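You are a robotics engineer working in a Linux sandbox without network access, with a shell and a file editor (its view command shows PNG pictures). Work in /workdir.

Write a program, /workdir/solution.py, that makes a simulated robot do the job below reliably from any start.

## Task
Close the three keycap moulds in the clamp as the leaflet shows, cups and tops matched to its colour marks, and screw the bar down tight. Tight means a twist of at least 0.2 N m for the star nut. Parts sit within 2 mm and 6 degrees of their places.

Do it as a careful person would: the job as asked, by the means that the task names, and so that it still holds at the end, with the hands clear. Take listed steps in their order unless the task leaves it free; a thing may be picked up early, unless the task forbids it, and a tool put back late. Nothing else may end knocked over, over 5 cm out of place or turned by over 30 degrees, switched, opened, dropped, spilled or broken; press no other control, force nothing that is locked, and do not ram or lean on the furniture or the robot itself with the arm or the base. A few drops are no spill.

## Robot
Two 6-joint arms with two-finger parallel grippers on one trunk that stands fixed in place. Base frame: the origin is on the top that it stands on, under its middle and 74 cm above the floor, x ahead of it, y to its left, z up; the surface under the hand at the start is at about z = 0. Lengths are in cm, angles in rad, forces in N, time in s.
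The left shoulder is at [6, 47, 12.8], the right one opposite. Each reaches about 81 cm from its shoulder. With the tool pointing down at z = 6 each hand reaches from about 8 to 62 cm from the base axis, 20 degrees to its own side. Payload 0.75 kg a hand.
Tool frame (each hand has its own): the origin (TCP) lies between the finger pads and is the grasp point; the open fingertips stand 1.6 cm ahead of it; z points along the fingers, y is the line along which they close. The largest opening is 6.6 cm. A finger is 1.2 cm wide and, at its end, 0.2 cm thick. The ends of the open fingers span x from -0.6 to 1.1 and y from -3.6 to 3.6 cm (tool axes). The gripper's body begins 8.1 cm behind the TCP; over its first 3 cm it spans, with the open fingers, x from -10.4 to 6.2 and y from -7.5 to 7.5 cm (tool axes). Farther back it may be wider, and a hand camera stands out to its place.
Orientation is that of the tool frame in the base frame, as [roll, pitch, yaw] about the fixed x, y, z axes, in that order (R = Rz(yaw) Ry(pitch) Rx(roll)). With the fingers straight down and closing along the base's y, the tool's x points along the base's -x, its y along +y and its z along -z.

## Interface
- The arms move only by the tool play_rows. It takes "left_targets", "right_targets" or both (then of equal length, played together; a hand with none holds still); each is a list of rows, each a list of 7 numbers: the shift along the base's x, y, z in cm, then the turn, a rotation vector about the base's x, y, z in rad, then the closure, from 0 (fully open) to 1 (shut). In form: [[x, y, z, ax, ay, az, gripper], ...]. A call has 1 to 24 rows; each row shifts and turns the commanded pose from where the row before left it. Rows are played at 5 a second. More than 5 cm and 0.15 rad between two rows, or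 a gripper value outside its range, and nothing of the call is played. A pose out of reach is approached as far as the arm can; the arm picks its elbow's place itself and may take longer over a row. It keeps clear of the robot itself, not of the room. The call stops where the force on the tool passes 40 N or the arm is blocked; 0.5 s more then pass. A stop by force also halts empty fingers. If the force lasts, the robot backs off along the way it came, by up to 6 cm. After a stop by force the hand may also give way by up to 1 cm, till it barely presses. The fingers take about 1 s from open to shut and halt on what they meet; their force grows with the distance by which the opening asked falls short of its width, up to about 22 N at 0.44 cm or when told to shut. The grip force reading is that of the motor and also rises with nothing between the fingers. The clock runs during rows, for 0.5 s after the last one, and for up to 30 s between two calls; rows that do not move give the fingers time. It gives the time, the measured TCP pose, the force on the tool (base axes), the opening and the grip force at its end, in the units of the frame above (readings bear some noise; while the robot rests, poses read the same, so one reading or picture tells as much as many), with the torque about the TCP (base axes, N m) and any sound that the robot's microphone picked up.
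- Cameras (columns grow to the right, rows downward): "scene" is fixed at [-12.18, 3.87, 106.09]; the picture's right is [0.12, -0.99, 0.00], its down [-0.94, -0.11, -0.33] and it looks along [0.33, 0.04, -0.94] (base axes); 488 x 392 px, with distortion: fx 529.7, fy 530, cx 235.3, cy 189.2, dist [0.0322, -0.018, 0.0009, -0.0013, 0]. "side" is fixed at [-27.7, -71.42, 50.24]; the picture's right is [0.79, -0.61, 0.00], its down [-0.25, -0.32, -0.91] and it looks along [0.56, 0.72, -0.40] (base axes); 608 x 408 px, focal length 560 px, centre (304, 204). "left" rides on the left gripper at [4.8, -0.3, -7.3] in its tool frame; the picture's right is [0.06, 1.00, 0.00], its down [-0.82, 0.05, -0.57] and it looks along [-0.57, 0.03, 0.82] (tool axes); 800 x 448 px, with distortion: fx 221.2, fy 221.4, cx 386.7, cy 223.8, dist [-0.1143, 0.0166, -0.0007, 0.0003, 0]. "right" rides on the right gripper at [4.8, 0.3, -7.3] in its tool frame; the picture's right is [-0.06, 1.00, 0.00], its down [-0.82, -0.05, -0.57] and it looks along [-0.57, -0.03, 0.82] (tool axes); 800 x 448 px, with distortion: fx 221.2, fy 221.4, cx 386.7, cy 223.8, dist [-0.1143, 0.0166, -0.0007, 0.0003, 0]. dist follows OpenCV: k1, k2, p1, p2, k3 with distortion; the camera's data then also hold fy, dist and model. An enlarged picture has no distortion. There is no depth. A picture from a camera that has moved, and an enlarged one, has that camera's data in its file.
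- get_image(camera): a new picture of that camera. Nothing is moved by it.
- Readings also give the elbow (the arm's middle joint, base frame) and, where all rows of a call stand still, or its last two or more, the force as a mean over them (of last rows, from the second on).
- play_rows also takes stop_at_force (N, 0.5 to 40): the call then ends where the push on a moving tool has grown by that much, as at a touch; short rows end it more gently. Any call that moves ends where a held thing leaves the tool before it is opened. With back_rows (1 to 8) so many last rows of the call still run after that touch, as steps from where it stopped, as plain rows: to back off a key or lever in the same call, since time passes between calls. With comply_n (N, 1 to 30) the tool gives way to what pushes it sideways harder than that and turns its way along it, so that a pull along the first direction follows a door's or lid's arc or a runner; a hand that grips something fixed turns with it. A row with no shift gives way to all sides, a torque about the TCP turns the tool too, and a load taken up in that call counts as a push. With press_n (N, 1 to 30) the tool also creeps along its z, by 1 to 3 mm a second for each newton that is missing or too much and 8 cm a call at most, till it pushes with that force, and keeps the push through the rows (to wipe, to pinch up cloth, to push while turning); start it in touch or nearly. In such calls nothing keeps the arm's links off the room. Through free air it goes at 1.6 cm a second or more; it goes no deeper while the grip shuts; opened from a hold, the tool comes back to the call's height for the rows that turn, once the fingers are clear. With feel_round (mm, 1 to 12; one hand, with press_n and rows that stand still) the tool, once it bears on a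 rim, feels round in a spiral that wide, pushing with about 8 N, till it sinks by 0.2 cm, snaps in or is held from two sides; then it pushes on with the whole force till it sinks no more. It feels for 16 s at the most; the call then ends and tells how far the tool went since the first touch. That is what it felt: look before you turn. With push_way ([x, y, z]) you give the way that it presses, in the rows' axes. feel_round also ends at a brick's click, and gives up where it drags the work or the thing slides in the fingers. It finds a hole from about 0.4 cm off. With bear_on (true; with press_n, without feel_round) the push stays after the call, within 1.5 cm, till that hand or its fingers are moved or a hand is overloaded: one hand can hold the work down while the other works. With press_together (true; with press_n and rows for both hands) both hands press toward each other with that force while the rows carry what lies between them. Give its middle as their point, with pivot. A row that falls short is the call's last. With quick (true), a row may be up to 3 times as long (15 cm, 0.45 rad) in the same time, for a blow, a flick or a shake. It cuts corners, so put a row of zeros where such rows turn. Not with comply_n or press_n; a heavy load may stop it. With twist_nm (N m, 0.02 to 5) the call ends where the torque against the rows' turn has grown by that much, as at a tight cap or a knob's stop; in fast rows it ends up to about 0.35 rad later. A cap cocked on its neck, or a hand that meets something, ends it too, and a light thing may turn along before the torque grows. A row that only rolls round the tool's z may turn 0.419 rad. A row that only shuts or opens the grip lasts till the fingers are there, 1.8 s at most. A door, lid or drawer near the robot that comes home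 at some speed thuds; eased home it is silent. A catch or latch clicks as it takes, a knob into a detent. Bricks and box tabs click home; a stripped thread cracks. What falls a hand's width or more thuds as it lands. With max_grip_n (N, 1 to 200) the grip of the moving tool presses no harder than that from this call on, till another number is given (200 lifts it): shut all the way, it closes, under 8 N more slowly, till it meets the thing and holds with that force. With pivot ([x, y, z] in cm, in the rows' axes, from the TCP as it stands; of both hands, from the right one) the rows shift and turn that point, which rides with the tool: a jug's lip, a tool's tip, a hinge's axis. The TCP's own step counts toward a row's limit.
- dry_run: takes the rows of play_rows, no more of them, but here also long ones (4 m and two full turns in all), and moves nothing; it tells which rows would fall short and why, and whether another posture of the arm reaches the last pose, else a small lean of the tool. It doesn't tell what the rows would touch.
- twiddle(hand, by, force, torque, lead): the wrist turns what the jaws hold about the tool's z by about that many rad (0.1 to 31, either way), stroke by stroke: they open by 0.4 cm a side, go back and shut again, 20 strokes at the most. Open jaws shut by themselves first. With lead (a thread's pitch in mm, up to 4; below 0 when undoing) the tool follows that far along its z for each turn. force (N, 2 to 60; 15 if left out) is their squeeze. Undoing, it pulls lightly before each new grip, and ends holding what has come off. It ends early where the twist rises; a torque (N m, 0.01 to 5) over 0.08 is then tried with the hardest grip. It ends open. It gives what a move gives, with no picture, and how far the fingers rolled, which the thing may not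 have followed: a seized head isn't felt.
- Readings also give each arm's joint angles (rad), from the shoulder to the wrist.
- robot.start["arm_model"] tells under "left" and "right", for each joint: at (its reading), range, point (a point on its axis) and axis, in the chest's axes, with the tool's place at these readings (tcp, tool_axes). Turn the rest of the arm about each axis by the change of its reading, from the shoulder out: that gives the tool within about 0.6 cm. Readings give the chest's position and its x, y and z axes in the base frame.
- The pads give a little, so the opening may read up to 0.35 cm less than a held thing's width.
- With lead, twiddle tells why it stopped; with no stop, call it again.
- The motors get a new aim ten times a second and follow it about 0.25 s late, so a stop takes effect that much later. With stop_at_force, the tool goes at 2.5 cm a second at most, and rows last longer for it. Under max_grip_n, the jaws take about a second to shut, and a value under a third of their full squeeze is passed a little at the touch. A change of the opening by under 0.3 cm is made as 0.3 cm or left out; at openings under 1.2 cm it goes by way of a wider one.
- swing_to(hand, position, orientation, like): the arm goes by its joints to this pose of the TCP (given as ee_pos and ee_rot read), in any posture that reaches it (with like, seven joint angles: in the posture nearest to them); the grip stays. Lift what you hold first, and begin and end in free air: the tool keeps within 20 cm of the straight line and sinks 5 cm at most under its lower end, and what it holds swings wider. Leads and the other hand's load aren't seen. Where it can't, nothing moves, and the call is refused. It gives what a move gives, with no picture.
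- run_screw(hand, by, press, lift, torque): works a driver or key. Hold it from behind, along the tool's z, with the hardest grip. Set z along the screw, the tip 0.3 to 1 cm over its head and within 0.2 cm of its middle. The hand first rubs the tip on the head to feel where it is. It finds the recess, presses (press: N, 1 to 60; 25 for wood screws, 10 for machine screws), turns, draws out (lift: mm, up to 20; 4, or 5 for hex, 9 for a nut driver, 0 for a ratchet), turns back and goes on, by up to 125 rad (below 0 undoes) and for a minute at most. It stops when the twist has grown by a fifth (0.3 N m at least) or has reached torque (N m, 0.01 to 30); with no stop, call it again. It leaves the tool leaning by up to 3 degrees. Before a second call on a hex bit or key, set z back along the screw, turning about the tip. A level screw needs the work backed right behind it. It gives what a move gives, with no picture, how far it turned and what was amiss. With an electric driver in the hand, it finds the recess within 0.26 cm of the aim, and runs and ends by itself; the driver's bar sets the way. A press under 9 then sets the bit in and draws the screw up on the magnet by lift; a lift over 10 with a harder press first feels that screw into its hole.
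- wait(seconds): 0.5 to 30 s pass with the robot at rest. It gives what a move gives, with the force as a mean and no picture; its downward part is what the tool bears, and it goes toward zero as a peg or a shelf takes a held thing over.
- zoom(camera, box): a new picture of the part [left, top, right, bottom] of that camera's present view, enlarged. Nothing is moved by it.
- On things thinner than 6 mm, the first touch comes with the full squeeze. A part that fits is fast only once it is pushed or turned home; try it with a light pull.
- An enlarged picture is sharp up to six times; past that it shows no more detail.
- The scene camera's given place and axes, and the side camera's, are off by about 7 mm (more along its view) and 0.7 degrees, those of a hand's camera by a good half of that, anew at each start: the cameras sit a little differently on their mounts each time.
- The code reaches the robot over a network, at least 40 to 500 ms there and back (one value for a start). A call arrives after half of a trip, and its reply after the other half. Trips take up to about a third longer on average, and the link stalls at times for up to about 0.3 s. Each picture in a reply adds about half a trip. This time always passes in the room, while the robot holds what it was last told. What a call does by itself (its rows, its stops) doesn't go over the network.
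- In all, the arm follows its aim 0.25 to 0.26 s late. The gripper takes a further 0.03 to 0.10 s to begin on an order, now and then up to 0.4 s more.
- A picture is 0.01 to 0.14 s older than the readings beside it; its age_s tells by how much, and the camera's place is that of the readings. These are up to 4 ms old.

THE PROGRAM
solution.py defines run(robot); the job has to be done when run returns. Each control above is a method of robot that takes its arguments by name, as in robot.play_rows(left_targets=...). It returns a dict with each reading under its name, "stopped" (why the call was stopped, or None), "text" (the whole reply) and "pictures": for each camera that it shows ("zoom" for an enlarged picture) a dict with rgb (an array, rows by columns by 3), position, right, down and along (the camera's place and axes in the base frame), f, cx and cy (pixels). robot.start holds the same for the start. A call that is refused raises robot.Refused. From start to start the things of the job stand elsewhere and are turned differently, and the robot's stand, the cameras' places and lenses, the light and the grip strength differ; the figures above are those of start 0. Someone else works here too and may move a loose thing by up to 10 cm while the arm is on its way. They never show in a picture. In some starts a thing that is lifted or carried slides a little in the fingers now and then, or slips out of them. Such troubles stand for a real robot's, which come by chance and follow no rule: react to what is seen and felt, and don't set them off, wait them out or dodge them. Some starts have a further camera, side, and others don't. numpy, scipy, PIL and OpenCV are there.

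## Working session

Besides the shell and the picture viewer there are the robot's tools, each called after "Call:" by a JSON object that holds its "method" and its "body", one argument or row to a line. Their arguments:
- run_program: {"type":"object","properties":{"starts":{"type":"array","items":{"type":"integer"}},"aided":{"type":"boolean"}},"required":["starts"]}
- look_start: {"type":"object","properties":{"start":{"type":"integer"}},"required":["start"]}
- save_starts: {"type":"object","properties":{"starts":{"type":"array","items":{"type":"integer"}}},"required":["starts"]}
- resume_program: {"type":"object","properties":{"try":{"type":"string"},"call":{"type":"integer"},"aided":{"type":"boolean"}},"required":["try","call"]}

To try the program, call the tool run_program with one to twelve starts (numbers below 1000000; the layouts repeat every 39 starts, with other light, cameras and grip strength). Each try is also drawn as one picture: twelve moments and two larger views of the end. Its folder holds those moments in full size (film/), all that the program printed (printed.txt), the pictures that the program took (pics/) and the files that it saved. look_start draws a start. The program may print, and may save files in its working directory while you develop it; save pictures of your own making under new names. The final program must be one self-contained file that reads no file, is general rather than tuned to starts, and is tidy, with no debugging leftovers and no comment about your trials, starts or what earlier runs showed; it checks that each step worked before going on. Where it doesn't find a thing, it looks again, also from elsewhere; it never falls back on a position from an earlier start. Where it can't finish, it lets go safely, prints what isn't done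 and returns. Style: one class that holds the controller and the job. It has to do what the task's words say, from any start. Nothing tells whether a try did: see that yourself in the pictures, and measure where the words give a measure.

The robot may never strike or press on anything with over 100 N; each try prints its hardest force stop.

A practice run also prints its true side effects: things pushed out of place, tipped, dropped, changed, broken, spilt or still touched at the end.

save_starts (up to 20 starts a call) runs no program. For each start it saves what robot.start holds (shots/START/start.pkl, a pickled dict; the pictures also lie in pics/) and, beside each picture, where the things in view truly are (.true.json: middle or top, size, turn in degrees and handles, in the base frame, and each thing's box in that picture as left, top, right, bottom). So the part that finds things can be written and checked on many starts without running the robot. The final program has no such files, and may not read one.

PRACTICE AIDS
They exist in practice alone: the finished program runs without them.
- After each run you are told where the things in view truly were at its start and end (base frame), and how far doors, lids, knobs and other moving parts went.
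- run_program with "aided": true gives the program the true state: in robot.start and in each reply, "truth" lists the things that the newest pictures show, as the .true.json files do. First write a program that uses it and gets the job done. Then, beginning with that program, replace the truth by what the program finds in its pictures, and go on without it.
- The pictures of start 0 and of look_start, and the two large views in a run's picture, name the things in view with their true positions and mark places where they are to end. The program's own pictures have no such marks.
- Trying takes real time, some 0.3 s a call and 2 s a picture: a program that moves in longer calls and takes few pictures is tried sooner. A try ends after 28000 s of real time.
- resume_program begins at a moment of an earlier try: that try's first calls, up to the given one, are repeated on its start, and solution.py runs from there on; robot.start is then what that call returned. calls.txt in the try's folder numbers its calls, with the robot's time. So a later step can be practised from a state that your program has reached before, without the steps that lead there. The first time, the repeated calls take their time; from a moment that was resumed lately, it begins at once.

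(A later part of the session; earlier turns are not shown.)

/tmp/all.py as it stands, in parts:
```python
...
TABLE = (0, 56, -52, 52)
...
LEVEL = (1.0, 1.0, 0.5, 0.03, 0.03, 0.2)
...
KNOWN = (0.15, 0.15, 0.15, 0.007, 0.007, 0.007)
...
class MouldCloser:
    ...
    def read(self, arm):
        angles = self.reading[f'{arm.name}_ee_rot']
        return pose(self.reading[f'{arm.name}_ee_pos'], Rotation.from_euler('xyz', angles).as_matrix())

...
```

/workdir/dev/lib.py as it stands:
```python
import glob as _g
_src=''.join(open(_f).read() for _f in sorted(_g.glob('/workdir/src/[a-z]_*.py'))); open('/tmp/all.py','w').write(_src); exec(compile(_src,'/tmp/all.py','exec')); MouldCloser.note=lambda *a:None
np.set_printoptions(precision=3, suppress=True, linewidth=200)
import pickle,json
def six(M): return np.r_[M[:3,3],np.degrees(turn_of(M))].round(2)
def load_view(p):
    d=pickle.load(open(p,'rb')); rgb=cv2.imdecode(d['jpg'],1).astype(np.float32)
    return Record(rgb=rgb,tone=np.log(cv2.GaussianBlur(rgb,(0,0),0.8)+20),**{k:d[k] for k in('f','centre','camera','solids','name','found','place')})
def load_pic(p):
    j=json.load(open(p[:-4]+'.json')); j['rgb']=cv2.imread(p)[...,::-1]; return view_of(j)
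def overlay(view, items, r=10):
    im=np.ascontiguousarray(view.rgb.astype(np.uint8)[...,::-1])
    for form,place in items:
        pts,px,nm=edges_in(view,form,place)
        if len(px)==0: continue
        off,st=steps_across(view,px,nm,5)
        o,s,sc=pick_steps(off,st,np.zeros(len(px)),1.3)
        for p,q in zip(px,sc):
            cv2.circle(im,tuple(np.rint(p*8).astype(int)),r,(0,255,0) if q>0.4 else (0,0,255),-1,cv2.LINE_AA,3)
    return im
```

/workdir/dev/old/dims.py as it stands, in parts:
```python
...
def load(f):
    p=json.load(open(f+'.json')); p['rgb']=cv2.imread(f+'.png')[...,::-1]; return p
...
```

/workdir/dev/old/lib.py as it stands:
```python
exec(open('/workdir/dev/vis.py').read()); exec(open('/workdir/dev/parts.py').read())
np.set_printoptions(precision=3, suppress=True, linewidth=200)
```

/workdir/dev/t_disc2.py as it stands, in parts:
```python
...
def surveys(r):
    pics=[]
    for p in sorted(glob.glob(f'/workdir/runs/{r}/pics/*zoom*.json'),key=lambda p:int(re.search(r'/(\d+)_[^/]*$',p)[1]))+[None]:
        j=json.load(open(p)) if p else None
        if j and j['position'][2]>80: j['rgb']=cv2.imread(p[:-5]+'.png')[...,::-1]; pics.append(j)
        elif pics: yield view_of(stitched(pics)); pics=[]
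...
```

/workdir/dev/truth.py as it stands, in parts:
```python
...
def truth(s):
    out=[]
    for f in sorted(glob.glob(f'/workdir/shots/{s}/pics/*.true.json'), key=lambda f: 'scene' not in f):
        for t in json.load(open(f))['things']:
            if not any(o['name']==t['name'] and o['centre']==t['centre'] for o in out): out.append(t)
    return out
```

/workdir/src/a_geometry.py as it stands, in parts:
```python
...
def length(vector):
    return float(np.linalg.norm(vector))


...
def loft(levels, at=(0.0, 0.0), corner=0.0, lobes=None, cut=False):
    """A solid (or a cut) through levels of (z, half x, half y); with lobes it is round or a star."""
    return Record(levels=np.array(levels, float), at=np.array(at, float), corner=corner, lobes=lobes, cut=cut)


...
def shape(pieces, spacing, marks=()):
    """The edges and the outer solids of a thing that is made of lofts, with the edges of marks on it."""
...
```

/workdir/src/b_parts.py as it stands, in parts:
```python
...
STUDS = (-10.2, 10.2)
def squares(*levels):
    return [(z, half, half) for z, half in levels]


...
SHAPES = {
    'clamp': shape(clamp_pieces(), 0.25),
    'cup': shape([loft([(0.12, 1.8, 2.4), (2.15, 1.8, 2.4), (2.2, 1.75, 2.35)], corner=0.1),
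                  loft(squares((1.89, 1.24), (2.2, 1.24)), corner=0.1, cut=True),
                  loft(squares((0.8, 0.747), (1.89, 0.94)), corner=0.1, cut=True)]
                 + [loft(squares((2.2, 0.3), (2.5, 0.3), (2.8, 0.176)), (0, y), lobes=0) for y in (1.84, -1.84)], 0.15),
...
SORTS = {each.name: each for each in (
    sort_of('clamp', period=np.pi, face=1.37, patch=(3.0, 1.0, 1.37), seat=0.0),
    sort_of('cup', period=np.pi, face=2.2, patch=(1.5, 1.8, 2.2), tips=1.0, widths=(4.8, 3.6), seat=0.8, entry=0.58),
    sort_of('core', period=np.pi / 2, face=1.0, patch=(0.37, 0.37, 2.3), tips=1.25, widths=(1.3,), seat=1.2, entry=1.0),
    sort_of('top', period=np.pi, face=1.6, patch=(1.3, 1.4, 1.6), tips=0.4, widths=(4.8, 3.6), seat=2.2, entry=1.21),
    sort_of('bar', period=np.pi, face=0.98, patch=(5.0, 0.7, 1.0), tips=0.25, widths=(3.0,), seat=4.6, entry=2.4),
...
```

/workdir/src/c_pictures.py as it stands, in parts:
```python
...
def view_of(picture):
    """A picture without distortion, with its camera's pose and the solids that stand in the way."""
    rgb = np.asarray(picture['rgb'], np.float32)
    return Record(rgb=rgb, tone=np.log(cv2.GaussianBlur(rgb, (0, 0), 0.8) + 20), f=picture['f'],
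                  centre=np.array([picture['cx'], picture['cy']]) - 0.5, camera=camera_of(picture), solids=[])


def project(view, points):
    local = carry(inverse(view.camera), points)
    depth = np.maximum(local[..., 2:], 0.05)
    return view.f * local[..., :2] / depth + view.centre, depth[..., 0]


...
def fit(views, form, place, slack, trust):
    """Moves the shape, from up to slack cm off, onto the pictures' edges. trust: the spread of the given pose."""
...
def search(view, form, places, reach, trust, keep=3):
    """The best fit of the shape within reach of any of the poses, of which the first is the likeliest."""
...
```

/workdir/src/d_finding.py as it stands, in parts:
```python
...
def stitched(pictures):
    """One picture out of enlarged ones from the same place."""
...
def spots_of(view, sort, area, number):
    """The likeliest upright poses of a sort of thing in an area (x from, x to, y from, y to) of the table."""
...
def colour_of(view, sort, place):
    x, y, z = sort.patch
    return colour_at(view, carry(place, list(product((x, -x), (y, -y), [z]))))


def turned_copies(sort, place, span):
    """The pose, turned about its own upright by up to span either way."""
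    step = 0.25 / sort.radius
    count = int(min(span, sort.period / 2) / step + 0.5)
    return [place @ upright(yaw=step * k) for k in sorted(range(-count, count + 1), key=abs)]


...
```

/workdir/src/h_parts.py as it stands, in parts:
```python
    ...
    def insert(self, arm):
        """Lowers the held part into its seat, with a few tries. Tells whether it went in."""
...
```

```bash
cd /workdir && cat src/b_parts.py; cat runs/061_start89/pics/541_zoom.json; ls dev
```

```text
# ---------------------------------------------------------------- the parts and the hand

POCKETS = (-6.0, 0.0, 6.0)
STUDS = (-10.2, 10.2)


def squares(*levels):
    return [(z, half, half) for z, half in levels]


def cross_mark(reach, half, z):
    corners = [(reach, -half), (reach, half), (half, half), (half, reach)]
    return [along(*carry(upright(z=z, yaw=quarter * np.pi / 2), [(*a, 0), (*b, 0)]), 0.035)
            for quarter in range(4) for a, b in zip(corners, corners[1:])]


def clamp_pieces():
    pieces = [loft([(0.15, 11.5, 3.5), (1.37, 11.5, 3.5)])]
    for x in POCKETS:
        pieces += [loft([(0.79, 1.865, 2.46), (1.37, 1.865, 2.46)], (x, 0), cut=True), loft([(0.79, 1.3, 1.9)], (x, 0)),
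                   loft([(1.37, 1.6, 0.3)], (x, 3)), loft([(1.37, 1.6, 0.3)], (x, -3))]
    return pieces + [loft(squares((1.37, 0.3), (6.75, 0.3), (7.0, 0.18)), (x, 0), lobes=0) for x in STUDS]


SHAPES = {
    'clamp': shape(clamp_pieces(), 0.25),
    'cup': shape([loft([(0.12, 1.8, 2.4), (2.15, 1.8, 2.4), (2.2, 1.75, 2.35)], corner=0.1),
                  loft(squares((1.89, 1.24), (2.2, 1.24)), corner=0.1, cut=True),
                  loft(squares((0.8, 0.747), (1.89, 0.94)), corner=0.1, cut=True)]
                 + [loft(squares((2.2, 0.3), (2.5, 0.3), (2.8, 0.176)), (0, y), lobes=0) for y in (1.84, -1.84)], 0.15),
    'core': shape([loft(squares((0, 0.6), (0.78, 0.74)), corner=0.08),
                   loft(squares((0.78, 1.2), (1.0, 1.2)), corner=0.07),
                   loft(squares((1.0, 0.65), (2.15, 0.65), (2.3, 0.52)), corner=0.07)],
                  0.12, cross_mark(0.19, 0.057, 2.305)),
    'top': shape([loft([(0, 1.8, 2.4), (1.6, 1.8, 2.4)]), loft(squares((0, 0.72), (1.6, 0.71)), cut=True)]
                 + [loft(squares((0, 0.337), (1.6, 0.337)), (0, y), lobes=0, cut=True) for y in (1.84, -1.84)], 0.15),
    'bar': shape([loft([(0, 11.28, 1.47), (0.98, 11.28, 1.47)])]
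                 + [loft(squares((0, 0.39), (0.98, 0.39)), (x, 0), lobes=0, cut=True) for x in STUDS], 0.25),
    'nut': shape([loft(squares((0.03, 1.3), (1.22, 1.3), (1.3, 1.25)), lobes=0.111),
                  loft(squares((0, 0.335), (1.3, 0.335)), lobes=0, cut=True)], 0.15),
}
STUD_ENDS = shape([loft([(4.6, 0.3, 0.3), *stud.levels[1:]], stud.at, lobes=0) for stud in clamp_pieces()[-2:]], 0.25)
STUD_ENDS.edges = STUD_ENDS.edges[STUD_ENDS.edges[:, 2] > 5]


def sort_of(name, **facts):
    edges = SHAPES[name].edges
    return Record(name=name, form=SHAPES[name], radius=np.hypot(edges[:, 0], edges[:, 1]).max(),
                  height=edges[:, 2].max(), **facts)


# period: the turn after which it looks the same; face: the height of its main face; patch: a spot that shows its
# colour; tips: how high the fingertips take it; widths: across its y and its x; seat: its height on what bears it;
# entry: how far above the seat it first meets that.
SORTS = {each.name: each for each in (
    sort_of('clamp', period=np.pi, face=1.37, patch=(3.0, 1.0, 1.37), seat=0.0),
    sort_of('cup', period=np.pi, face=2.2, patch=(1.5, 1.8, 2.2), tips=1.0, widths=(4.8, 3.6), seat=0.8, entry=0.58),
    sort_of('core', period=np.pi / 2, face=1.0, patch=(0.37, 0.37, 2.3), tips=1.25, widths=(1.3,), seat=1.2, entry=1.0),
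    sort_of('top', period=np.pi, face=1.6, patch=(1.3, 1.4, 1.6), tips=0.4, widths=(4.8, 3.6), seat=2.2, entry=1.21),
    sort_of('bar', period=np.pi, face=0.98, patch=(5.0, 0.7, 1.0), tips=0.25, widths=(3.0,), seat=4.6, entry=2.4),
    sort_of('nut', period=np.pi / 3, face=1.3, patch=(0.6, 0.6, 1.3), tips=0.4, widths=(2.8,), seat=6.1, entry=0.9))}


@lru_cache(maxsize=None)
def stack_of(parts):
    """The shape of the clamp together with the parts on it, each given by its sort's name, its x and its height."""
    *pieces, one_stud, other_stud = clamp_pieces()
    for name, x, z in parts:
        for piece in SHAPES[name].pieces[:1 if name == 'cup' else None]:
            levels = piece.levels[[0, -1]] + (z, 0, 0)
            pieces.append(loft(levels, piece.at + (x, 0), piece.corner, piece.lobes, piece.cut))
    return shape(pieces + [one_stud, other_stud], 0.25)


def on_leaflet(across, up):
    """A point on the face of the leaflet, which leans back from the middle of its foot."""
    return across, 0.454 * up, 0.891 * up


LEAFLET = shape([], 0, [along(on_leaflet(-21, up), on_leaflet(21, up), 0.8) for up in (0, 13.8)]
                + [along(on_leaflet(x, 0), on_leaflet(x, 14), 0.5) for x in (-21, -10.1, 0, 10.1, 21)])
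LEAFLET_BODY = hull([point for x in (-21, 21) for point in (on_leaflet(x, 1), on_leaflet(x, 30), (x, 15, 1))])

WIDEST = 6.6
TIP = 1.6
PAD_MIDDLE = 0.34
OFF_AXIS = {'nut': 0.0, 'bar': -4.5}  # a nut turns about the tool's axis; a hole of the bar lies under the camera


def finger_corner(gap, side, height, near, outer):
    """A corner of a finger's cross-section, so high above its tip; near is the camera's side."""
    x = 0.843 + 0.191 * height if near else -0.157 - 0.351 * height
    y = 0.18 + 0.452 * height if outer else 0.098 * height
    return x, side * (gap / 2 + y), TIP - height


def finger_outline(gap):
    edges = []
    for side in (1, -1):
        for a, b in (((0, 0, 0), (0, 1, 0)), ((0, 1, 0), (0, 1, 1)), ((0, 0, 0), (3.5, 0, 0)), ((0, 1, 1), (3.5, 1, 1))):
            edges.append(along(finger_corner(gap, side, *a), finger_corner(gap, side, *b), 0.06 if b[0] == 0 else 0.15))
    return shape([], 0, edges)


@lru_cache(maxsize=64)
def finger_solids(gap):
    solids = []
    for side in (1, -1):
        corners = [finger_corner(gap, side, *key) for key in product((0, 6.5), (0, 1), (0, 1))]
        solids.append(hull(corners + [(x, y, -8.1) for x, y, _ in corners[4:]]))
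    return solids


HAND_BOXES = (((-2.5, 2.5), (-7.5, 7.5), (-11.5, -8.1)), ((2, 7), (-2.6, 2.6), (-12, -6.6)),
              ((-13, -2), (-3, 3), (-17, -9)), ((-4.5, 4.5), (-4.5, 4.5), (-24, -11)))
HAND_BODY = [block(*box) for box in HAND_BOXES]
HAND_CORNERS = np.array([corner for box in HAND_BOXES for corner in product(*box)])


def grip_on(sort, quarter=0, lean=0.0):
    """How the tool stands on a part: turned by quarters and leaning about the line along which it closes."""
    tips = (OFF_AXIS.get(sort.name, PAD_MIDDLE) - PAD_MIDDLE, 0, sort.tips + 0.4 * abs(np.sin(lean)))
    tool = upright(yaw=quarter * np.pi / 2) @ pose(tips, turn((0, np.pi + lean, 0))) @ pose((-PAD_MIDDLE, 0, -TIP))
    width = sort.widths[quarter % len(sort.widths)]
    return Record(tool=tool, width=width, opening=min(width + 1.5, WIDEST), lean=lean, quarter=quarter)


# ---------------------------------------------------------------- the arm

WRIST = 20.0
LINKS = (30.6, 30.0)
ROLL_LIMIT = 2.85


def joint_effects(model, angles):
    """How each joint shifts and turns the tool, per rad, at these readings."""
    frame, pivots, axes = np.eye(4), [], []
    for point, axis, change in zip(np.array(model['point']), np.array(model['axis']), np.subtract(angles, model['at'])):
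        if axis.any():
            pivots.append(carry(frame, point))
            axes.append(frame[:3, :3] @ axis)
            rotation = turn(axis * change)
            frame = frame @ pose(point - rotation @ point, rotation)
    return np.vstack([np.cross(axes, carry(frame, model['tcp']) - pivots).T, np.transpose(axes)])


def heading(shoulder, point):
    return np.arctan2(point[1] - shoulder[1], point[0] - shoulder[0])


def stretch(shoulder, tool):
    return length(carry(tool, (0, 0, -WRIST)) - shoulder)


DOWN = pose(rotation=np.diag([-1.0, 1.0, -1.0]))


def roll(shoulder, tool):
    """How far the hand is rolled out of the plane of its arm."""
    return wrap(yaw_of(tool @ DOWN) - heading(shoulder, carry(tool, (0, 0, -WRIST))))


def forearm(shoulder, tool):
    """The pose whose x leads from the wrist to the elbow."""
    wrist = carry(tool, (0, 0, -WRIST))
    span = min(length(wrist - shoulder), sum(LINKS) - 0.1)
    bend = np.arccos(np.clip((span ** 2 + LINKS[1] ** 2 - LINKS[0] ** 2) / (2 * span * LINKS[1]), -1, 1))
    slope = bend + np.arcsin(np.clip((shoulder[2] - wrist[2]) / span, -1, 1))
    return upright(*wrist, heading(wrist, shoulder)) @ pose(rotation=turn((0, -slope, 0)))


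FOREARM = [block((-3, LINKS[1]), (-4, 4), (-4, 4))]


def sweep_between(shoulder, start, end, step=3.0, swing=0.13):
    """Poses on the straight way between two, rolling the way round that the wrist allows."""
    rolls = roll(shoulder, start), roll(shoulder, end)
    leans = [turn_of(upright(yaw=-yaw_of(each @ DOWN)) @ each @ DOWN) for each in (start, end)]
    headings = [heading(shoulder, carry(each, (0, 0, -WRIST))) for each in (start, end)]
    yaw = rolls[1] - rolls[0] + wrap(headings[1] - headings[0])
    count = int(max(length(end[:3, 3] - start[:3, 3]) / step, (abs(yaw) + length(leans[1] - leans[0])) / swing)) + 1
    poses = []
    for share in np.arange(1, count + 1) / count:
        tilted = pose(rotation=turn(leans[0] + share * (leans[1] - leans[0]))) @ DOWN
        position = start[:3, 3] + share * (end[:3, 3] - start[:3, 3])
        poses.append(upright(*position, yaw_of(start @ DOWN) + share * yaw) @ tilted)
    return poses


def post(centre, radius, heights):
    angles = np.arange(0, 2 * np.pi, 1.5 / radius)
    return [(centre[0] + radius * np.cos(a), centre[1] + radius * np.sin(a), z) for a in angles for z in heights]


{"position": [-19.67, 40.58, 132.69], "right": [-0.5552, -0.8317, 0.0], "down": [-0.7645, 0.5103, -0.3939], "along": [0.3276, -0.2187, -0.9192], "f": 1908.4, "cx": 671.2, "cy": 604.4, "age_s": 0.1}__pycache__
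an1.pkl
base0.py
build.sh
devtail.py
draw.py
ed.py
full.py
kin.py
lg.sh
lib.py
mt.pkl
old
p_id.py
p_id2.py
s_sight.py
stats.py
t.png
t1.py
t2.png
t_anchor.py
t_bar99.py
t_clamp.py
t_disc.py
t_disc2.py
t_fail.py
t_mount.py
t_plan.py
t_spot.py
tile.py
truth.py
x1.py
x10.py
x11.py
x12.py
x13.py
x14.py
x15.py
x16.py
x17.py
x18.py
x19.py
x2.py
x20.py
x21.py
x22.py
x23.py
x24.py
x25.py
x26.py
x27.py
x28.py
x29.py
x3.py
x30.py
x31.py
x4.py
x5.py
x6.py
x7.py
x8.py
x9.py
```

```bash
cd /workdir && cat > dev/t_bar89.py <<'EOF'
exec(open('/workdir/dev/lib.py').read())
def pic(p):
    j=json.load(open(p[:-4]+'.json')); j['rgb']=cv2.imread(p)[...,::-1]; return j
P='/workdir/runs/061_start89/pics/'
for rng in (range(11,26),range(541,556),range(847,862)):
    view=view_of(stitched([pic(P+'%03d_zoom.png'%n) for n in rng]))
    sort=SORTS['bar']
    print(rng, view.rgb.shape)
    for spot in spots_of(view,sort,TABLE,14):
        f=search(view,sort.form,[spot],1.0,(1,1,0.5,0.025,0.025,0.2),keep=2)
        print(six(spot),six(f.place),'%.2f'%f.quality,f.count,colour_of(view,sort,f.place))
EOF
python3 dev/t_bar89.py
```

```text
range(11, 26) (1251, 1524, 3)
[30.75 12.08  0.    0.    0.   90.66] [30.63 12.13  0.41 -2.06 -1.88 90.68] 0.64 367 [ 5.125  0.058 -0.046]
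[34.08 18.08  0.    0.    0.   88.14] [34.06 16.76  0.04 -0.15 -0.11 89.93] 0.58 366 [ 4.967  0.235 -0.287]
[34.08 20.42  0.    0.    0.   88.14] [34.11 21.63 -0.01  0.01  0.07 87.63] 0.46 365 [ 5.042  0.211 -0.265]
[30.75 14.42  0.    0.    0.   90.66] [30.64 12.54  0.36 -1.94 -1.86 90.73] 0.57 367 [ 5.128  0.056 -0.047]
[30.75  9.75  0.    0.    0.   90.66] [30.65 12.13  0.34 -1.81 -2.   90.77] 0.63 367 [ 5.125  0.058 -0.046]
[34.08 22.75  0.    0.    0.   88.14] [34.12 21.63 -0.02  0.01  0.07 87.64] 0.46 365 [ 5.042  0.211 -0.265]
[33.75 16.08  0.    0.    0.   88.14] [34.06 16.76  0.04 -0.13 -0.1  89.93] 0.58 366 [ 4.967  0.235 -0.287]
[34.08 25.08  0.    0.    0.   88.14] [34.21 23.38 -0.01 -0.02 -0.02 87.47] 0.44 366 [ 5.03   0.217 -0.272]
[33.75 13.75  0.    0.    0.   88.14] [34.07 16.08  0.03 -0.15 -0.12 89.97] 0.57 366 [ 4.979  0.234 -0.285]
[30.75  7.42  0.    0.    0.   90.66] [30.73  8.55  0.25 -1.4  -1.86 90.9 ] 0.50 366 [ 5.114  0.058 -0.046]
[34.08 27.42  0.    0.    0.   88.14] [34.34 25.48 -0.03  0.11 -0.07 87.7 ] 0.44 366 [ 5.012  0.226 -0.284]
[30.75 16.75  0.    0.    0.   90.66] [30.65 13.95  0.27 -1.66 -1.56 90.74] 0.53 366 [ 5.136  0.057 -0.044]
[33.75 11.42  0.    0.    0.   88.14] [33.99 13.37 -0.02  0.11  0.03 89.31] 0.46 366 [ 5.038  0.193 -0.252]
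[34.42 29.42  0.    0.    0.   88.14] [34.37 26.59  0.02  0.04 -0.08 87.67] 0.43 366 [ 4.997  0.231 -0.289]
range(541, 556) (1250, 1523, 3)
[30.75 12.08  0.    0.    0.   90.66] [30.65 12.12  0.37 -1.97 -1.85 90.69] 0.64 367 [ 5.127  0.058 -0.047]
[34.08 18.08  0.    0.    0.   88.14] [34.07 16.75  0.02 -0.16 -0.13 89.95] 0.57 366 [ 4.974  0.236 -0.286]
[30.75 14.42  0.    0.    0.   90.66] [30.66 12.12  0.34 -1.84 -1.77 90.7 ] 0.63 367 [ 5.127  0.058 -0.047]
[34.08 20.42  0.    0.    0.   88.14] [34.11 21.64 -0.02  0.01  0.02 87.66] 0.46 365 [ 5.046  0.212 -0.264]
[30.75  9.75  0.    0.    0.   90.66] [30.65 12.12  0.36 -1.94 -1.74 90.67] 0.64 367 [ 5.127  0.058 -0.047]
[34.08 22.75  0.    0.    0.   88.14] [34.11 21.64 -0.02  0.01  0.02 87.66] 0.46 365 [ 5.046  0.212 -0.264]
[33.75 16.08  0.    0.    0.   88.14] [34.06 16.78  0.06 -0.21 -0.06 89.92] 0.57 366 [ 4.974  0.236 -0.286]
[34.08 25.08  0.    0.    0.   88.14] [34.31 25.19 -0.02  0.05 -0.06 87.63] 0.44 366 [ 5.006  0.229 -0.28 ]
[33.75 13.75  0.    0.    0.   88.14] [34.06 16.26  0.04 -0.11  0.01 89.94] 0.57 366 [ 4.974  0.232 -0.286]
[30.75  7.42  0.    0.    0.   90.66] [30.7  10.08  0.29 -1.55 -1.71 90.78] 0.50 367 [ 5.118  0.055 -0.048]
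[34.08 27.42  0.    0.    0.   88.14] [34.33 25.85  0.01  0.04 -0.05 87.68] 0.44 366 [ 5.001  0.23  -0.284]
[30.75 16.75  0.    0.    0.   90.66] [30.65 14.06  0.26 -1.46 -1.68 90.82] 0.52 366 [ 5.132  0.057 -0.045]
[33.75 11.42  0.    0.    0.   88.14] [34.07 14.28  0.01 -0.09 -0.06 90.03] 0.56 366 [ 5.039  0.195 -0.252]
[34.42 29.42  0.    0.    0.   88.14] [34.35 26.72  0.03 -0.03 -0.08 87.8 ] 0.43 366 [ 5.006  0.232 -0.283]
range(847, 862) (1250, 1523, 3)
[30.75 12.08  0.    0.    0.   90.66] [30.64 12.12  0.38 -2.   -1.8  90.67] 0.64 367 [ 5.124  0.058 -0.046]
[34.08 18.08  0.    0.    0.   88.14] [34.08 16.55  0.01 -0.12 -0.17 89.98] 0.57 366 [ 4.98   0.233 -0.283]
[30.75 14.42  0.    0.    0.   90.66] [30.66 12.12  0.33 -1.79 -1.75 90.7 ] 0.63 367 [ 5.125  0.058 -0.046]
[34.08 20.42  0.    0.    0.   88.14] [34.12 21.65 -0.02  0.02  0.01 87.62] 0.46 365 [ 5.045  0.211 -0.264]
[30.75  9.75  0.    0.    0.   90.66] [30.65 12.12  0.37 -1.94 -1.73 90.66] 0.64 367 [ 5.124  0.058 -0.046]
[34.08 22.75  0.    0.    0.   88.14] [34.12 21.65 -0.02  0.01  0.01 87.62] 0.46 365 [ 5.045  0.211 -0.264]
[33.75 16.08  0.    0.    0.   88.14] [34.06 16.37  0.03 -0.12 -0.11 89.97] 0.57 366 [ 4.983  0.232 -0.285]
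[34.08 25.08  0.    0.    0.   88.14] [34.2  23.03 -0.05  0.03 -0.07 87.58] 0.44 366 [ 5.042  0.214 -0.268]
[33.75 13.75  0.    0.    0.   88.14] [34.06 16.38  0.05 -0.16 -0.03 89.94] 0.57 366 [ 4.983  0.232 -0.285]
[30.75  7.42  0.    0.    0.   90.66] [30.71 10.03  0.22 -1.16 -1.6  90.93] 0.49 367 [ 5.118  0.059 -0.045]
[34.08 27.42  0.    0.    0.   88.14] [34.34 25.85  0.    0.08 -0.06 87.67] 0.44 366 [ 5.     0.232 -0.282]
[30.75 16.75  0.    0.    0.   90.66] [30.66 14.06  0.25 -1.44 -1.7  90.81] 0.52 366 [ 5.133  0.057 -0.046]
[33.75 11.42  0.    0.    0.   88.14] [34.07 14.24  0.01 -0.08 -0.03 90.03] 0.57 366 [ 5.035  0.197 -0.252]
[34.42 29.42  0.    0.    0.   88.14] [34.35 26.83  0.05 -0.   -0.06 87.78] 0.43 366 [ 5.012  0.231 -0.282]
```

```bash
cd /workdir && cat > /tmp/t.py <<'EOF'
exec(open('/workdir/dev/lib.py').read())
def pic(p):
    j=json.load(open(p[:-4]+'.json')); j['rgb']=cv2.imread(p)[...,::-1]; return j
P='/workdir/runs/061_start89/pics/'
view=view_of(stitched([pic(P+'%03d_zoom.png'%n) for n in range(541,556)]))
sort=SORTS['bar']
spot=spots_of(view,sort,TABLE,1)[0]
f=search(view,sort.form,[spot],1.0,(1,1,0.5,0.025,0.025,0.2),keep=2)
px=project(view,f.place[:3,3])[0].astype(int)
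a=overlay(view,[(sort.form,f.place)],4)[px[1]-120:px[1]+120,px[0]-170:px[0]+170]
b=view.rgb.astype(np.uint8)[...,::-1][px[1]-120:px[1]+120,px[0]-170:px[0]+170]
cv2.imwrite('/tmp/a.png',cv2.resize(np.hstack([a,b]),None,fx=2.4,fy=2.4,interpolation=cv2.INTER_CUBIC))
EOF
python3 /tmp/t.py; cat dev/t_disc2.py; ls runs | wc -l; ls runs/060_start84 | head -30; du -sh runs
```

```text
from t_plan import *
import glob,re
def surveys(r):
    pics=[]
    for p in sorted(glob.glob(f'/workdir/runs/{r}/pics/*zoom*.json'),key=lambda p:int(re.search(r'/(\d+)_[^/]*$',p)[1]))+[None]:
        j=json.load(open(p)) if p else None
        if j and j['position'][2]>80: j['rgb']=cv2.imread(p[:-5]+'.png')[...,::-1]; pics.append(j)
        elif pics: yield view_of(stitched(pics)); pics=[]
if __name__=='__main__':
  for r in sys.argv[1:]:
    r=r.split('/')[-1]; L=open(f'/workdir/runs/{r}/log.txt').read().split('\n'); n=0; ns=[]
    for l in L:
        n+='SEATED' in l
        if '] leaflet' in l: ns.append(n)
    st=pickle.load(open(f'/workdir/shots/0/start.pkl','rb')); out=[]; seen=set()
    for v,n in zip(surveys(r),ns):
        if n in seen or n in(1,2,7,8): continue
        seen.add(n); c=MouldCloser(types.SimpleNamespace(start=st))
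        for p in c.parts[:n]: p.seated=True
        form=c.stack(c.stacked()); t=time.time(); F=found_in(v,SORTS['clamp'],form,TABLE,0.3)
        o=[f for f in F if length(f.place[:2,3]-F[0].place[:2,3])>1]
        out.append('%d:%s q=%.2f(%.2f) share=%.2f %.0fs'%(n,F[0].place[:2,3].round(),F[0].quality,o[0].quality if o else 0,F[0].count/len(form.edges),time.time()-t))
        if n==0: out[-1]+=' min %.2f'%min(f.count/len(SHAPES[k].edges) for k in('cup','core','top','bar','nut') for f in found_in(v,SORTS[k],SHAPES[k],TABLE)[:1])
    print(r[4:],' | '.join(out),flush=True)
134
calls.txt
ck_bar516.pkl
ck_core196.pkl
ck_core240.pkl
ck_core289.pkl
ck_cup115.pkl
ck_cup152.pkl
ck_cup76.pkl
ck_heldbar470.pkl
ck_heldcore167.pkl
ck_heldcore216.pkl
ck_heldcore261.pkl
ck_heldcup133.pkl
ck_heldcup54.pkl
ck_heldcup97.pkl
ck_heldnut537.pkl
ck_heldnut584.pkl
ck_heldtop308.pkl
ck_heldtop347.pkl
ck_heldtop432.pkl
ck_nut562.pkl
ck_nut612.pkl
ck_screw1003.pkl
ck_screw1051.pkl
ck_screw1083.pkl
ck_screw1109.pkl
ck_screw612.pkl
ck_screw671.pkl
ck_screw722.pkl
ck_screw768.pkl
12G	runs
```

View /tmp/a.png

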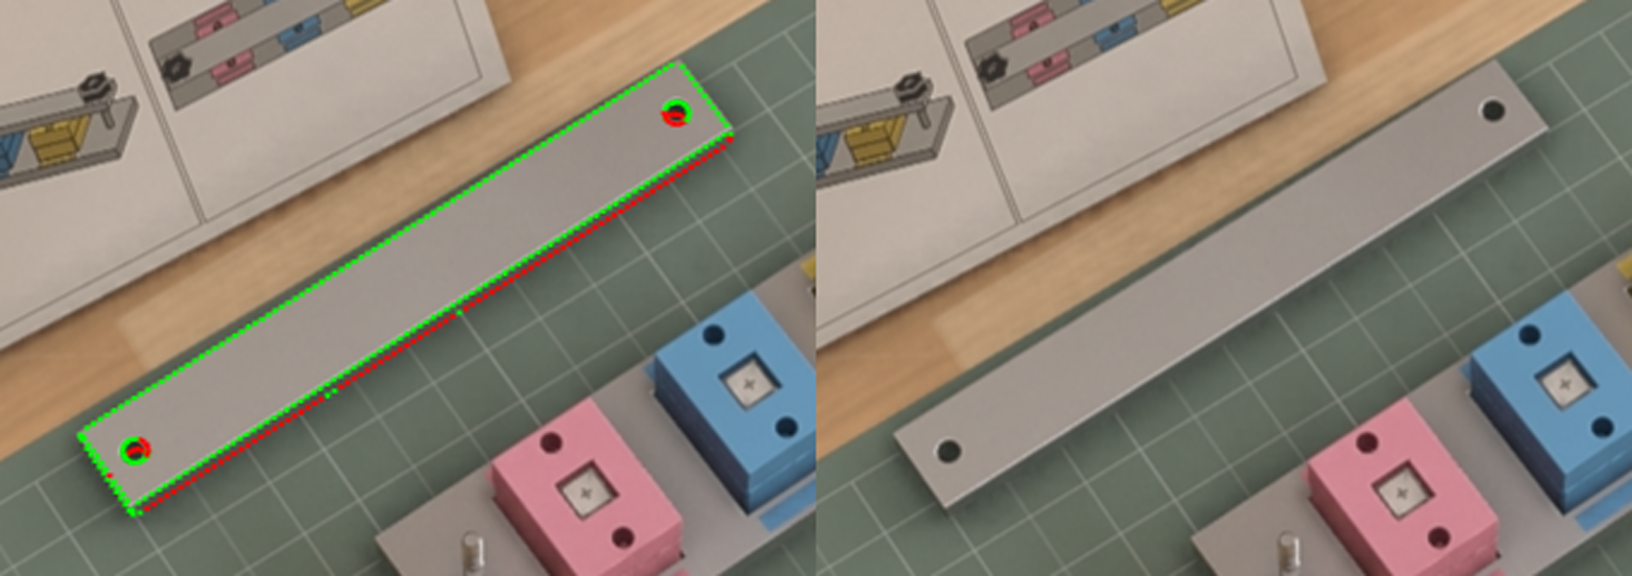

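```bash
cd /workdir && ls shots | sort -n | tr '\n' ' '; ls shots/11 shots/11/pics; cat dev/truth.py; python3 -c "
import json;print(json.dumps(json.load(open('shots/11/pics/000_scene.true.json')))[:900])"; ls runs | tr '\n' ' '; nproc; cat src/a_geometry.py | sed -n 95,206p
```

```text
0 1 2 3 4 5 6 7 8 9 10 11 12 13 14 15 16 17 18 19 20 21 22 23 24 25 26 27 28 29 30 31 32 33 34 35 36 37 38 shots/11:
pics
start.pkl

shots/11/pics:
000_left.json
000_left.png
000_left.true.json
000_right.json
000_right.png
000_right.true.json
000_scene.json
000_scene.png
000_scene.true.json
000_side.json
000_side.png
000_side.true.json
import json, glob, numpy as np
def truth(s):
    out=[]
    for f in sorted(glob.glob(f'/workdir/shots/{s}/pics/*.true.json'), key=lambda f: 'scene' not in f):
        for t in json.load(open(f))['things']:
            if not any(o['name']==t['name'] and o['centre']==t['centre'] for o in out): out.append(t)
    return out
{"time_s": 0.0, "things": [{"name": "mould clamp", "centre": [20.3, 7.4, 3.5], "size": [23.0, 7.0, 7.0], "yaw": -88.0, "tilt": 0, "foot_top_z": [0.0, 7.0], "box": [182, 188, 285, 262]}, {"name": "mould cup", "centre": [3.8, 20.3, 1.4], "size": [3.6, 4.8, 2.8], "yaw": -129.0, "tilt": 0, "foot_top_z": [0.0, 2.8], "box": [132, 246, 159, 269]}, {"name": "mould cup", "centre": [26.6, 39.1, 1.4], "size": [3.6, 4.8, 2.8], "yaw": -122.0, "tilt": 0, "foot_top_z": [0.0, 2.8], "box": [121, 124, 146, 148]}, {"name": "mould cup", "centre": [12.9, 11.2, 1.4], "size": [3.6, 4.8, 2.8], "yaw": 176.0, "tilt": 0, "foot_top_z": [0.0, 2.8], "box": [188, 230, 215, 256]}, {"name": "stem core", "centre": [15.5, -13.8, 1.2], "size": [2.4, 2.4, 2.3], "yaw": 73.0, "tilt": 0, "foot_top_z": [0.0, 2.3], "box": [298, 284, 312, 299]}, {"name": "stem core", "centre": [9.1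, -11.7, 1.2], "size": [2.4, 2.4, 2.3], "yaw": -2
002_start1 004_start0 005_start0 006_start0 007_start0 008_start0 009_start0 010_start0 011_start0 012_start1 012_start17 012_start20 012_start22 012_start25 012_start30 012_start33 012_start35 012_start7 012_start9 013_start0 014_start0 015_start0 016_start0 017_start0 018_start0 019_start0 020_start0 021_start0 021_start1 021_start2 021_start3 022_start0 023_start0 024_start0 025_start0 026_start0 027_start0 028_start0 029_start0 029_start2 030_start0 030_start1 030_start2 030_start3 031_start2 032_start2 033_start2 034_start2 035_start2 036_start2 037_start2 038_start2 039_start2 040_start2 041_start43 041_start44 041_start45 041_start46 041_start47 041_start48 041_start49 041_start50 041_start51 041_start52 041_start53 041_start54 042_start0 043_start0 044_start50 045_start50 046_start0 047_start46 047_start50 048_start45 048_start46 048_start50 048_start52 049_start50 050_start50 051_start50 052_start50 053_start50 054_start50 055_start50 056_start50 057_start55 057_start56 057_start57 057_start58 057_start59 057_start60 057_start61 057_start62 057_start63 057_start64 057_start72 057_start75 058_start61 059_start114 059_start65 059_start66 059_start67 059_start68 059_start69 059_start70 059_start71 059_start73 059_start74 059_start76 059_start99 060_start104 060_start107 060_start115 060_start138 060_start77 060_start78 060_start79 060_start80 060_start81 060_start82 060_start83 060_start84 061_start116 061_start151 061_start85 061_start86 061_start87 061_start88 061_start89 061_start90 061_start91 061_start92 061_start93 061_start94 2

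def placed(solids, matrix, grown=0.0):
    back = inverse(matrix)
    return [planes @ back - [0, 0, 0, grown] for planes in solids]


def distance_to(planes, points):
    return (points @ planes[:, :3].T + planes[:, 3]).max(axis=1)


def hidden_by(planes, eye, points):
    """Which of the points the solid hides from the eye."""
    start = planes[:, :3] @ eye + planes[:, 3]
    fall = start - (points @ planes[:, :3].T + planes[:, 3])
    share = start / np.where(abs(fall) < 1e-9, 1e-9, fall)
    enters = np.where(fall >= 0, share, 0).max(axis=1, initial=0)
    leaves = np.where(fall < 0, share, 1).min(axis=1, initial=1)
    return enters < leaves


# ---------------------------------------------------------------- shapes

def loft(levels, at=(0.0, 0.0), corner=0.0, lobes=None, cut=False):
    """A solid (or a cut) through levels of (z, half x, half y); with lobes it is round or a star."""
    return Record(levels=np.array(levels, float), at=np.array(at, float), corner=corner, lobes=lobes, cut=cut)


def outline(piece, level):
    z, half_x, half_y = level
    if piece.lobes is not None:
        angle = np.linspace(0, 2 * np.pi, 72 if piece.lobes else 20, endpoint=False)
        radius = half_x + piece.lobes * np.cos(6 * angle)
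        flat = np.c_[radius * np.cos(angle), radius * np.sin(angle)]
    else:
        quarter = np.array([[half_x, half_y - piece.corner], [half_x - piece.corner, half_y]])
        half = np.vstack([quarter, quarter[::-1] * [-1, 1]])
        flat = np.vstack([half, -half])[::1 if piece.corner else 2]
    return np.c_[flat + piece.at, np.full(len(flat), z)]


def along(start, end, spacing):
    """Points on a straight edge, kept off its ends, each with the edge's direction."""
    start, end = np.array(start, float), np.array(end, float)
    count = int(length(end - start) / spacing)
    share = (np.arange(count)[:, None] + 1) / (count + 1)
    return np.hstack([start + share * (end - start), np.tile(unit(end - start), (count, 1))])


def shape(pieces, spacing, marks=()):
    """The edges and the outer solids of a thing that is made of lofts, with the edges of marks on it."""
    edges, solids = list(marks), []
    for piece in pieces:
        rings = [outline(piece, level) for level in piece.levels]
        for ring in rings:
            if piece.lobes is None:
                edges += [along(ring[i - 1], ring[i], spacing) for i in range(len(ring))]
            else:
                edges.append(np.hstack([ring, unit(np.roll(ring, -1, axis=0) - np.roll(ring, 1, axis=0))]))
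        if piece.lobes is None:
            edges += [along(a, b, spacing) for lower, upper in zip(rings, rings[1:]) for a, b in zip(lower, upper)]
        if len(rings) > 1 and not piece.cut:
            solids.append(hull(np.vstack(rings)[::6 if piece.lobes else 1]))
    pieces = [piece for piece in pieces if len(piece.levels) > 1]
    return Record(pieces=pieces, edges=np.vstack(edges), solids=solids, scale=np.ones(3))


def squeezed(form, scale):
    """The shape of a soft thing that is pressed to these shares of its size."""
    return Record(pieces=form.pieces, edges=np.hstack([form.edges[:, :3] * scale, unit(form.edges[:, 3:] * scale)]),
                  solids=[planes / [*scale, 1] for planes in form.solids], scale=np.array(scale))


def inside(form, points):
    solid = np.zeros(len(points), bool)
    for piece in form.pieces:
        skin = 0.012 if piece.cut else -0.012
        z = piece.levels[:, 0]
        near = np.flatnonzero((points[:, 2] > z[0] - skin) & (points[:, 2] < z[-1] + skin))
        x, y = (points[near, :2] - piece.at).T
        half_x = np.interp(points[near, 2], z, piece.levels[:, 1]) + skin
        if piece.lobes is None:
            half_y = np.interp(points[near, 2], z, piece.levels[:, 2]) + skin
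            x, y = abs(x), abs(y)
            hit = (x < half_x) & (y < half_y) & (x + y < half_x + half_y - piece.corner)
        else:
            hit = np.hypot(x, y) < half_x + piece.lobes * np.cos(6 * np.arctan2(y, x))
        solid[near[hit]] = not piece.cut
    return solid


RAY = np.r_[np.arange(0.03, 0.4, 0.05), np.arange(0.4, 3.2, 0.14), np.arange(3.2, 9.0, 0.3)]


def edges_from(form, eye):
    """A shape's edge points, with the flanks that its round posts show to an eye (both in the shape's frame)."""
    edges = [form.edges]
    for piece in form.pieces:
        if piece.lobes == 0 and not piece.cut:
            towards = unit(eye[:2] - piece.at)
            (foot, radius, _), (head, _, _) = piece.levels[:2]
            for side in (radius, -radius):
                flank = (piece.at + side * np.array([-towards[1], towards[0]])) * form.scale[:2]
                edges.append(along((*flank, foot), (*flank, head), 0.1))
    return np.vstack(edges)


def hides(form, eye, points):
    """Which of its own points a shape hides from an eye."""
    rays = points[:, None] + RAY[:, None] * unit(eye - points)[:, None]
    return inside(form, rays.reshape(-1, 3) / form.scale).reshape(len(points), len(RAY)).any(axis=1)
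```

```bash
cd /workdir && cat dev/t_plan.py | head -30; cat > dev/t_marg.py <<'EOF'
import sys; sys.path.insert(0,'/workdir/dev')
from t_disc2 import *
from truth import truth
HOLES=shape([loft(squares((0.98,0.39)),(x,0),lobes=0) for x in STUDS],0.25)
NAMES={'clamp':'mould clamp','cup':'mould cup','core':'stem core','top':'mould top','bar':'pressure bar','nut':'star nut'}
out={}
for r in sys.argv[2:]:
    r=r.split('/')[-1]; T=truth(int(r.split('start')[1])%39)
    v=next(surveys(r),None)
    if v is None: continue
    rows=[]
    for name,sort in SORTS.items():
        if name=='clamp': continue
        for spot in spots_of(v,sort,TABLE,{'core':36,'bar':10}.get(name,14)):
            f=search(v,sort.form,turned_copies(sort,spot,{'core':1.0}.get(name,0.0)),1.0,(1,1,0.5,0.025,0.025,0.2),keep=2)
            d=[(length(np.array(t['centre'][:2])-f.place[:2,3]),k) for k,t in enumerate(T) if t['name']==NAMES[name]]
            rows.append(dict(name=name,q=f.quality,n=f.count/len(sort.form.edges),place=f.place,d=min(d,default=(99,0)),col=colour_of(v,sort,f.place),
              extra=fit([v],HOLES,f.place,0.1,KNOWN).quality if name=='bar' else fit([v],SHAPES['cup'],f.place,0.5,LEVEL).quality if name=='top' else 0))
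    out[r]=rows; pickle.dump(out,open(sys.argv[1],'wb'))
EOF
(timeout 570 python3 dev/t_marg.py /tmp/m1.pkl runs/057_* runs/059_* runs/041_start4* &  timeout 570 python3 dev/t_marg.py /tmp/m2.pkl runs/060_* runs/061_* runs/041_start5*; wait)
```

```text
from lib import *
from truth import truth
import pickle,time,sys,types
NM={'clamp':'mould clamp','cup':'mould cup','core':'stem core','top':'mould top','bar':'pressure bar','nut':'star nut'}
def world(s,rng):
    st=pickle.load(open(f'/workdir/shots/{s}/start.pkl','rb')); c=MouldCloser(types.SimpleNamespace(start=st)); T=truth(s)
    for k in NM:
        tt=[t for t in T if t['name']==NM[k]]; rng.shuffle(tt)
        for th,t in zip([x for x in [c.clamp,*c.parts] if x.sort.name==k],tt): th.place=upright(*t['centre'][:2],0,np.radians(t['yaw'])); th.lost=False
    for t in T:
        if t['name']=='mould leaflet': c.leaflet=upright(*t['centre'][:2],0,np.radians(t['yaw']))@upright(y=-9.65)
    return c
if __name__=='__main__':
  for s in map(int,sys.argv[1:]):
    c=world(s,np.random.default_rng(s)); out=[]; t=time.time()
    for p in c.parts:
        if p is c.cores[0]: c.share_out(c.cores)
        if p is c.nuts[0]: c.share_out(c.nuts)
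        txt=p.sort.name[:3]
        for k in range(3):
            pl=c.plan(p)
            if pl.cost==np.inf: txt+=f':FAIL{p.place[:2,3]}'; break
            txt+=f":{pl.arm.name[0]}{pl.cost:.0f}"+(f"/{pl.grip.lean}" if pl.grip.lean else '')
            if pl.spot is None: break
            p.place=pl.spot; txt+=f"({pl.spot[0,3]:.0f},{pl.spot[1,3]:.0f})"
        p.place=c.seat_of(p); p.seated=True
        if txt.count(':')>1 or pl.cost>3: out.append(txt)
    print(s,f'{time.time()-t:.0f}s',' '.join(out),flush=True)
```

```bash
cd /workdir && cat > /tmp/t2.py <<'EOF'
import pickle,numpy as np
D={}
for f in('/tmp/m1.pkl','/tmp/m2.pkl'): D.update(pickle.load(open(f,'rb')))
print(len(D))
for name in('cup','core','top','bar','nut'):
    tq=[];fq=[]
    for r,rows in D.items():
        rows=[x for x in rows if x['name']==name and x['n']>1/8]
        best={}
        for x in rows:
            if x['d'][0]<(3.5): 
                k=x['d'][1]
                if k not in best or x['q']>best[k]['q']: best[k]=x
        tq+=[(round(x['q'],2),r[4:],round(x['extra'],2)) for x in best.values()]
        for x in rows:
            if all(np.linalg.norm(x['place'][:2,3]-b['place'][:2,3])>(1 if name=='bar' else 3) for b in best.values()):
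                if name=='core' and x['col'][0]<4.8 or name=='nut' and x['col'][0]>5 or name=='top' and x['extra']>0.72: continue
                if name in('core','nut','bar') and np.linalg.norm(x['col'][1:])>0.4: continue
                fq.append((round(x['q'],2),r[4:],round(x['extra'],2)))
    f=lambda L:' '.join(f'{a:.2f}:{b[5:]}'+(f'/{c:.2f}' if name=='bar' else '') for a,b,c in L)
    print(name,len(tq),'TRUE',f(sorted(tq)[:12])); print('    FALSE',f(sorted(set(fq))[::-1][:14]))
    if name=='bar': print('  holes true',f(sorted(tq,key=lambda x:x[2])[:8]),'\n  false',f(sorted(set(fq),key=lambda x:-x[2])[:10]))
EOF
python3 /tmp/t2.py
```

```text
48
cup 144 TRUE 0.72:107 0.72:138 0.72:138 0.73:66 0.73:69 0.73:77 0.74:61 0.74:62 0.75:115 0.75:79 0.75:88 0.75:94
    FALSE 0.65:59 0.64:93 0.64:71 0.64:65 0.64:61 0.64:58 0.64:55 0.63:91 0.63:83 0.63:81 0.63:80 0.62:88 0.62:87 0.62:85
core 142 TRUE 0.49:61 0.69:87 0.69:87 0.71:71 0.71:84 0.72:107 0.72:114 0.72:86 0.72:88 0.73:104 0.73:107 0.73:115
    FALSE 0.70:90 0.69:83 0.67:83 0.67:76 0.67:70 0.65:78 0.65:63 0.64:83 0.64:78 0.64:76 0.64:115 0.64:114 0.63:92 0.63:77
top 144 TRUE 0.77:72 0.79:114 0.79:62 0.79:69 0.80:138 0.80:69 0.80:72 0.81:62 0.82:138 0.82:56 0.82:79 0.82:88
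    FALSE 0.61:77 0.60:107 0.59:91 0.58:56 0.58:115 0.57:99 0.57:77 0.57:62 0.57:60 0.56:63 0.56:62 0.55:77 0.55:76 0.55:75
bar 48 TRUE 0.64:89/0.64 0.70:56/0.63 0.70:72/0.51 0.72:61/0.53 0.72:66/0.75 0.73:62/0.58 0.74:83/0.81 0.74:85/0.72 0.75:94/0.66 0.76:68/0.50 0.77:107/0.65 0.77:151/0.69
    FALSE 0.78:114/0.17 0.76:114/0.18 0.75:76/0.29 0.75:55/0.22 0.74:90/0.17 0.74:64/0.10 0.73:90/0.17 0.73:82/0.19 0.72:99/0.11 0.72:73/0.27 0.72:71/0.08 0.72:64/0.18 0.71:86/0.18 0.71:82/0.12
  holes true 0.77:74/0.49 0.76:68/0.50 0.70:72/0.51 0.72:61/0.53 0.82:115/0.53 0.73:62/0.58 0.70:56/0.63 0.79:138/0.63 
  false 0.39:68/0.63 0.60:115/0.55 0.26:63/0.54 0.41:71/0.53 0.38:68/0.53 0.53:79/0.53 0.40:75/0.53 0.37:63/0.49 0.31:99/0.49 0.45:57/0.49
nut 96 TRUE 0.71:62 0.72:56 0.73:69 0.75:62 0.75:72 0.76:138 0.76:57 0.76:79 0.76:94 0.77:138 0.78:115 0.78:90
    FALSE 0.73:90 0.69:90 0.67:151 0.66:92 0.66:89 0.66:114 0.65:72 0.65:71 0.64:83 0.64:80 0.64:76 0.64:63 0.64:107 0.64:104
```

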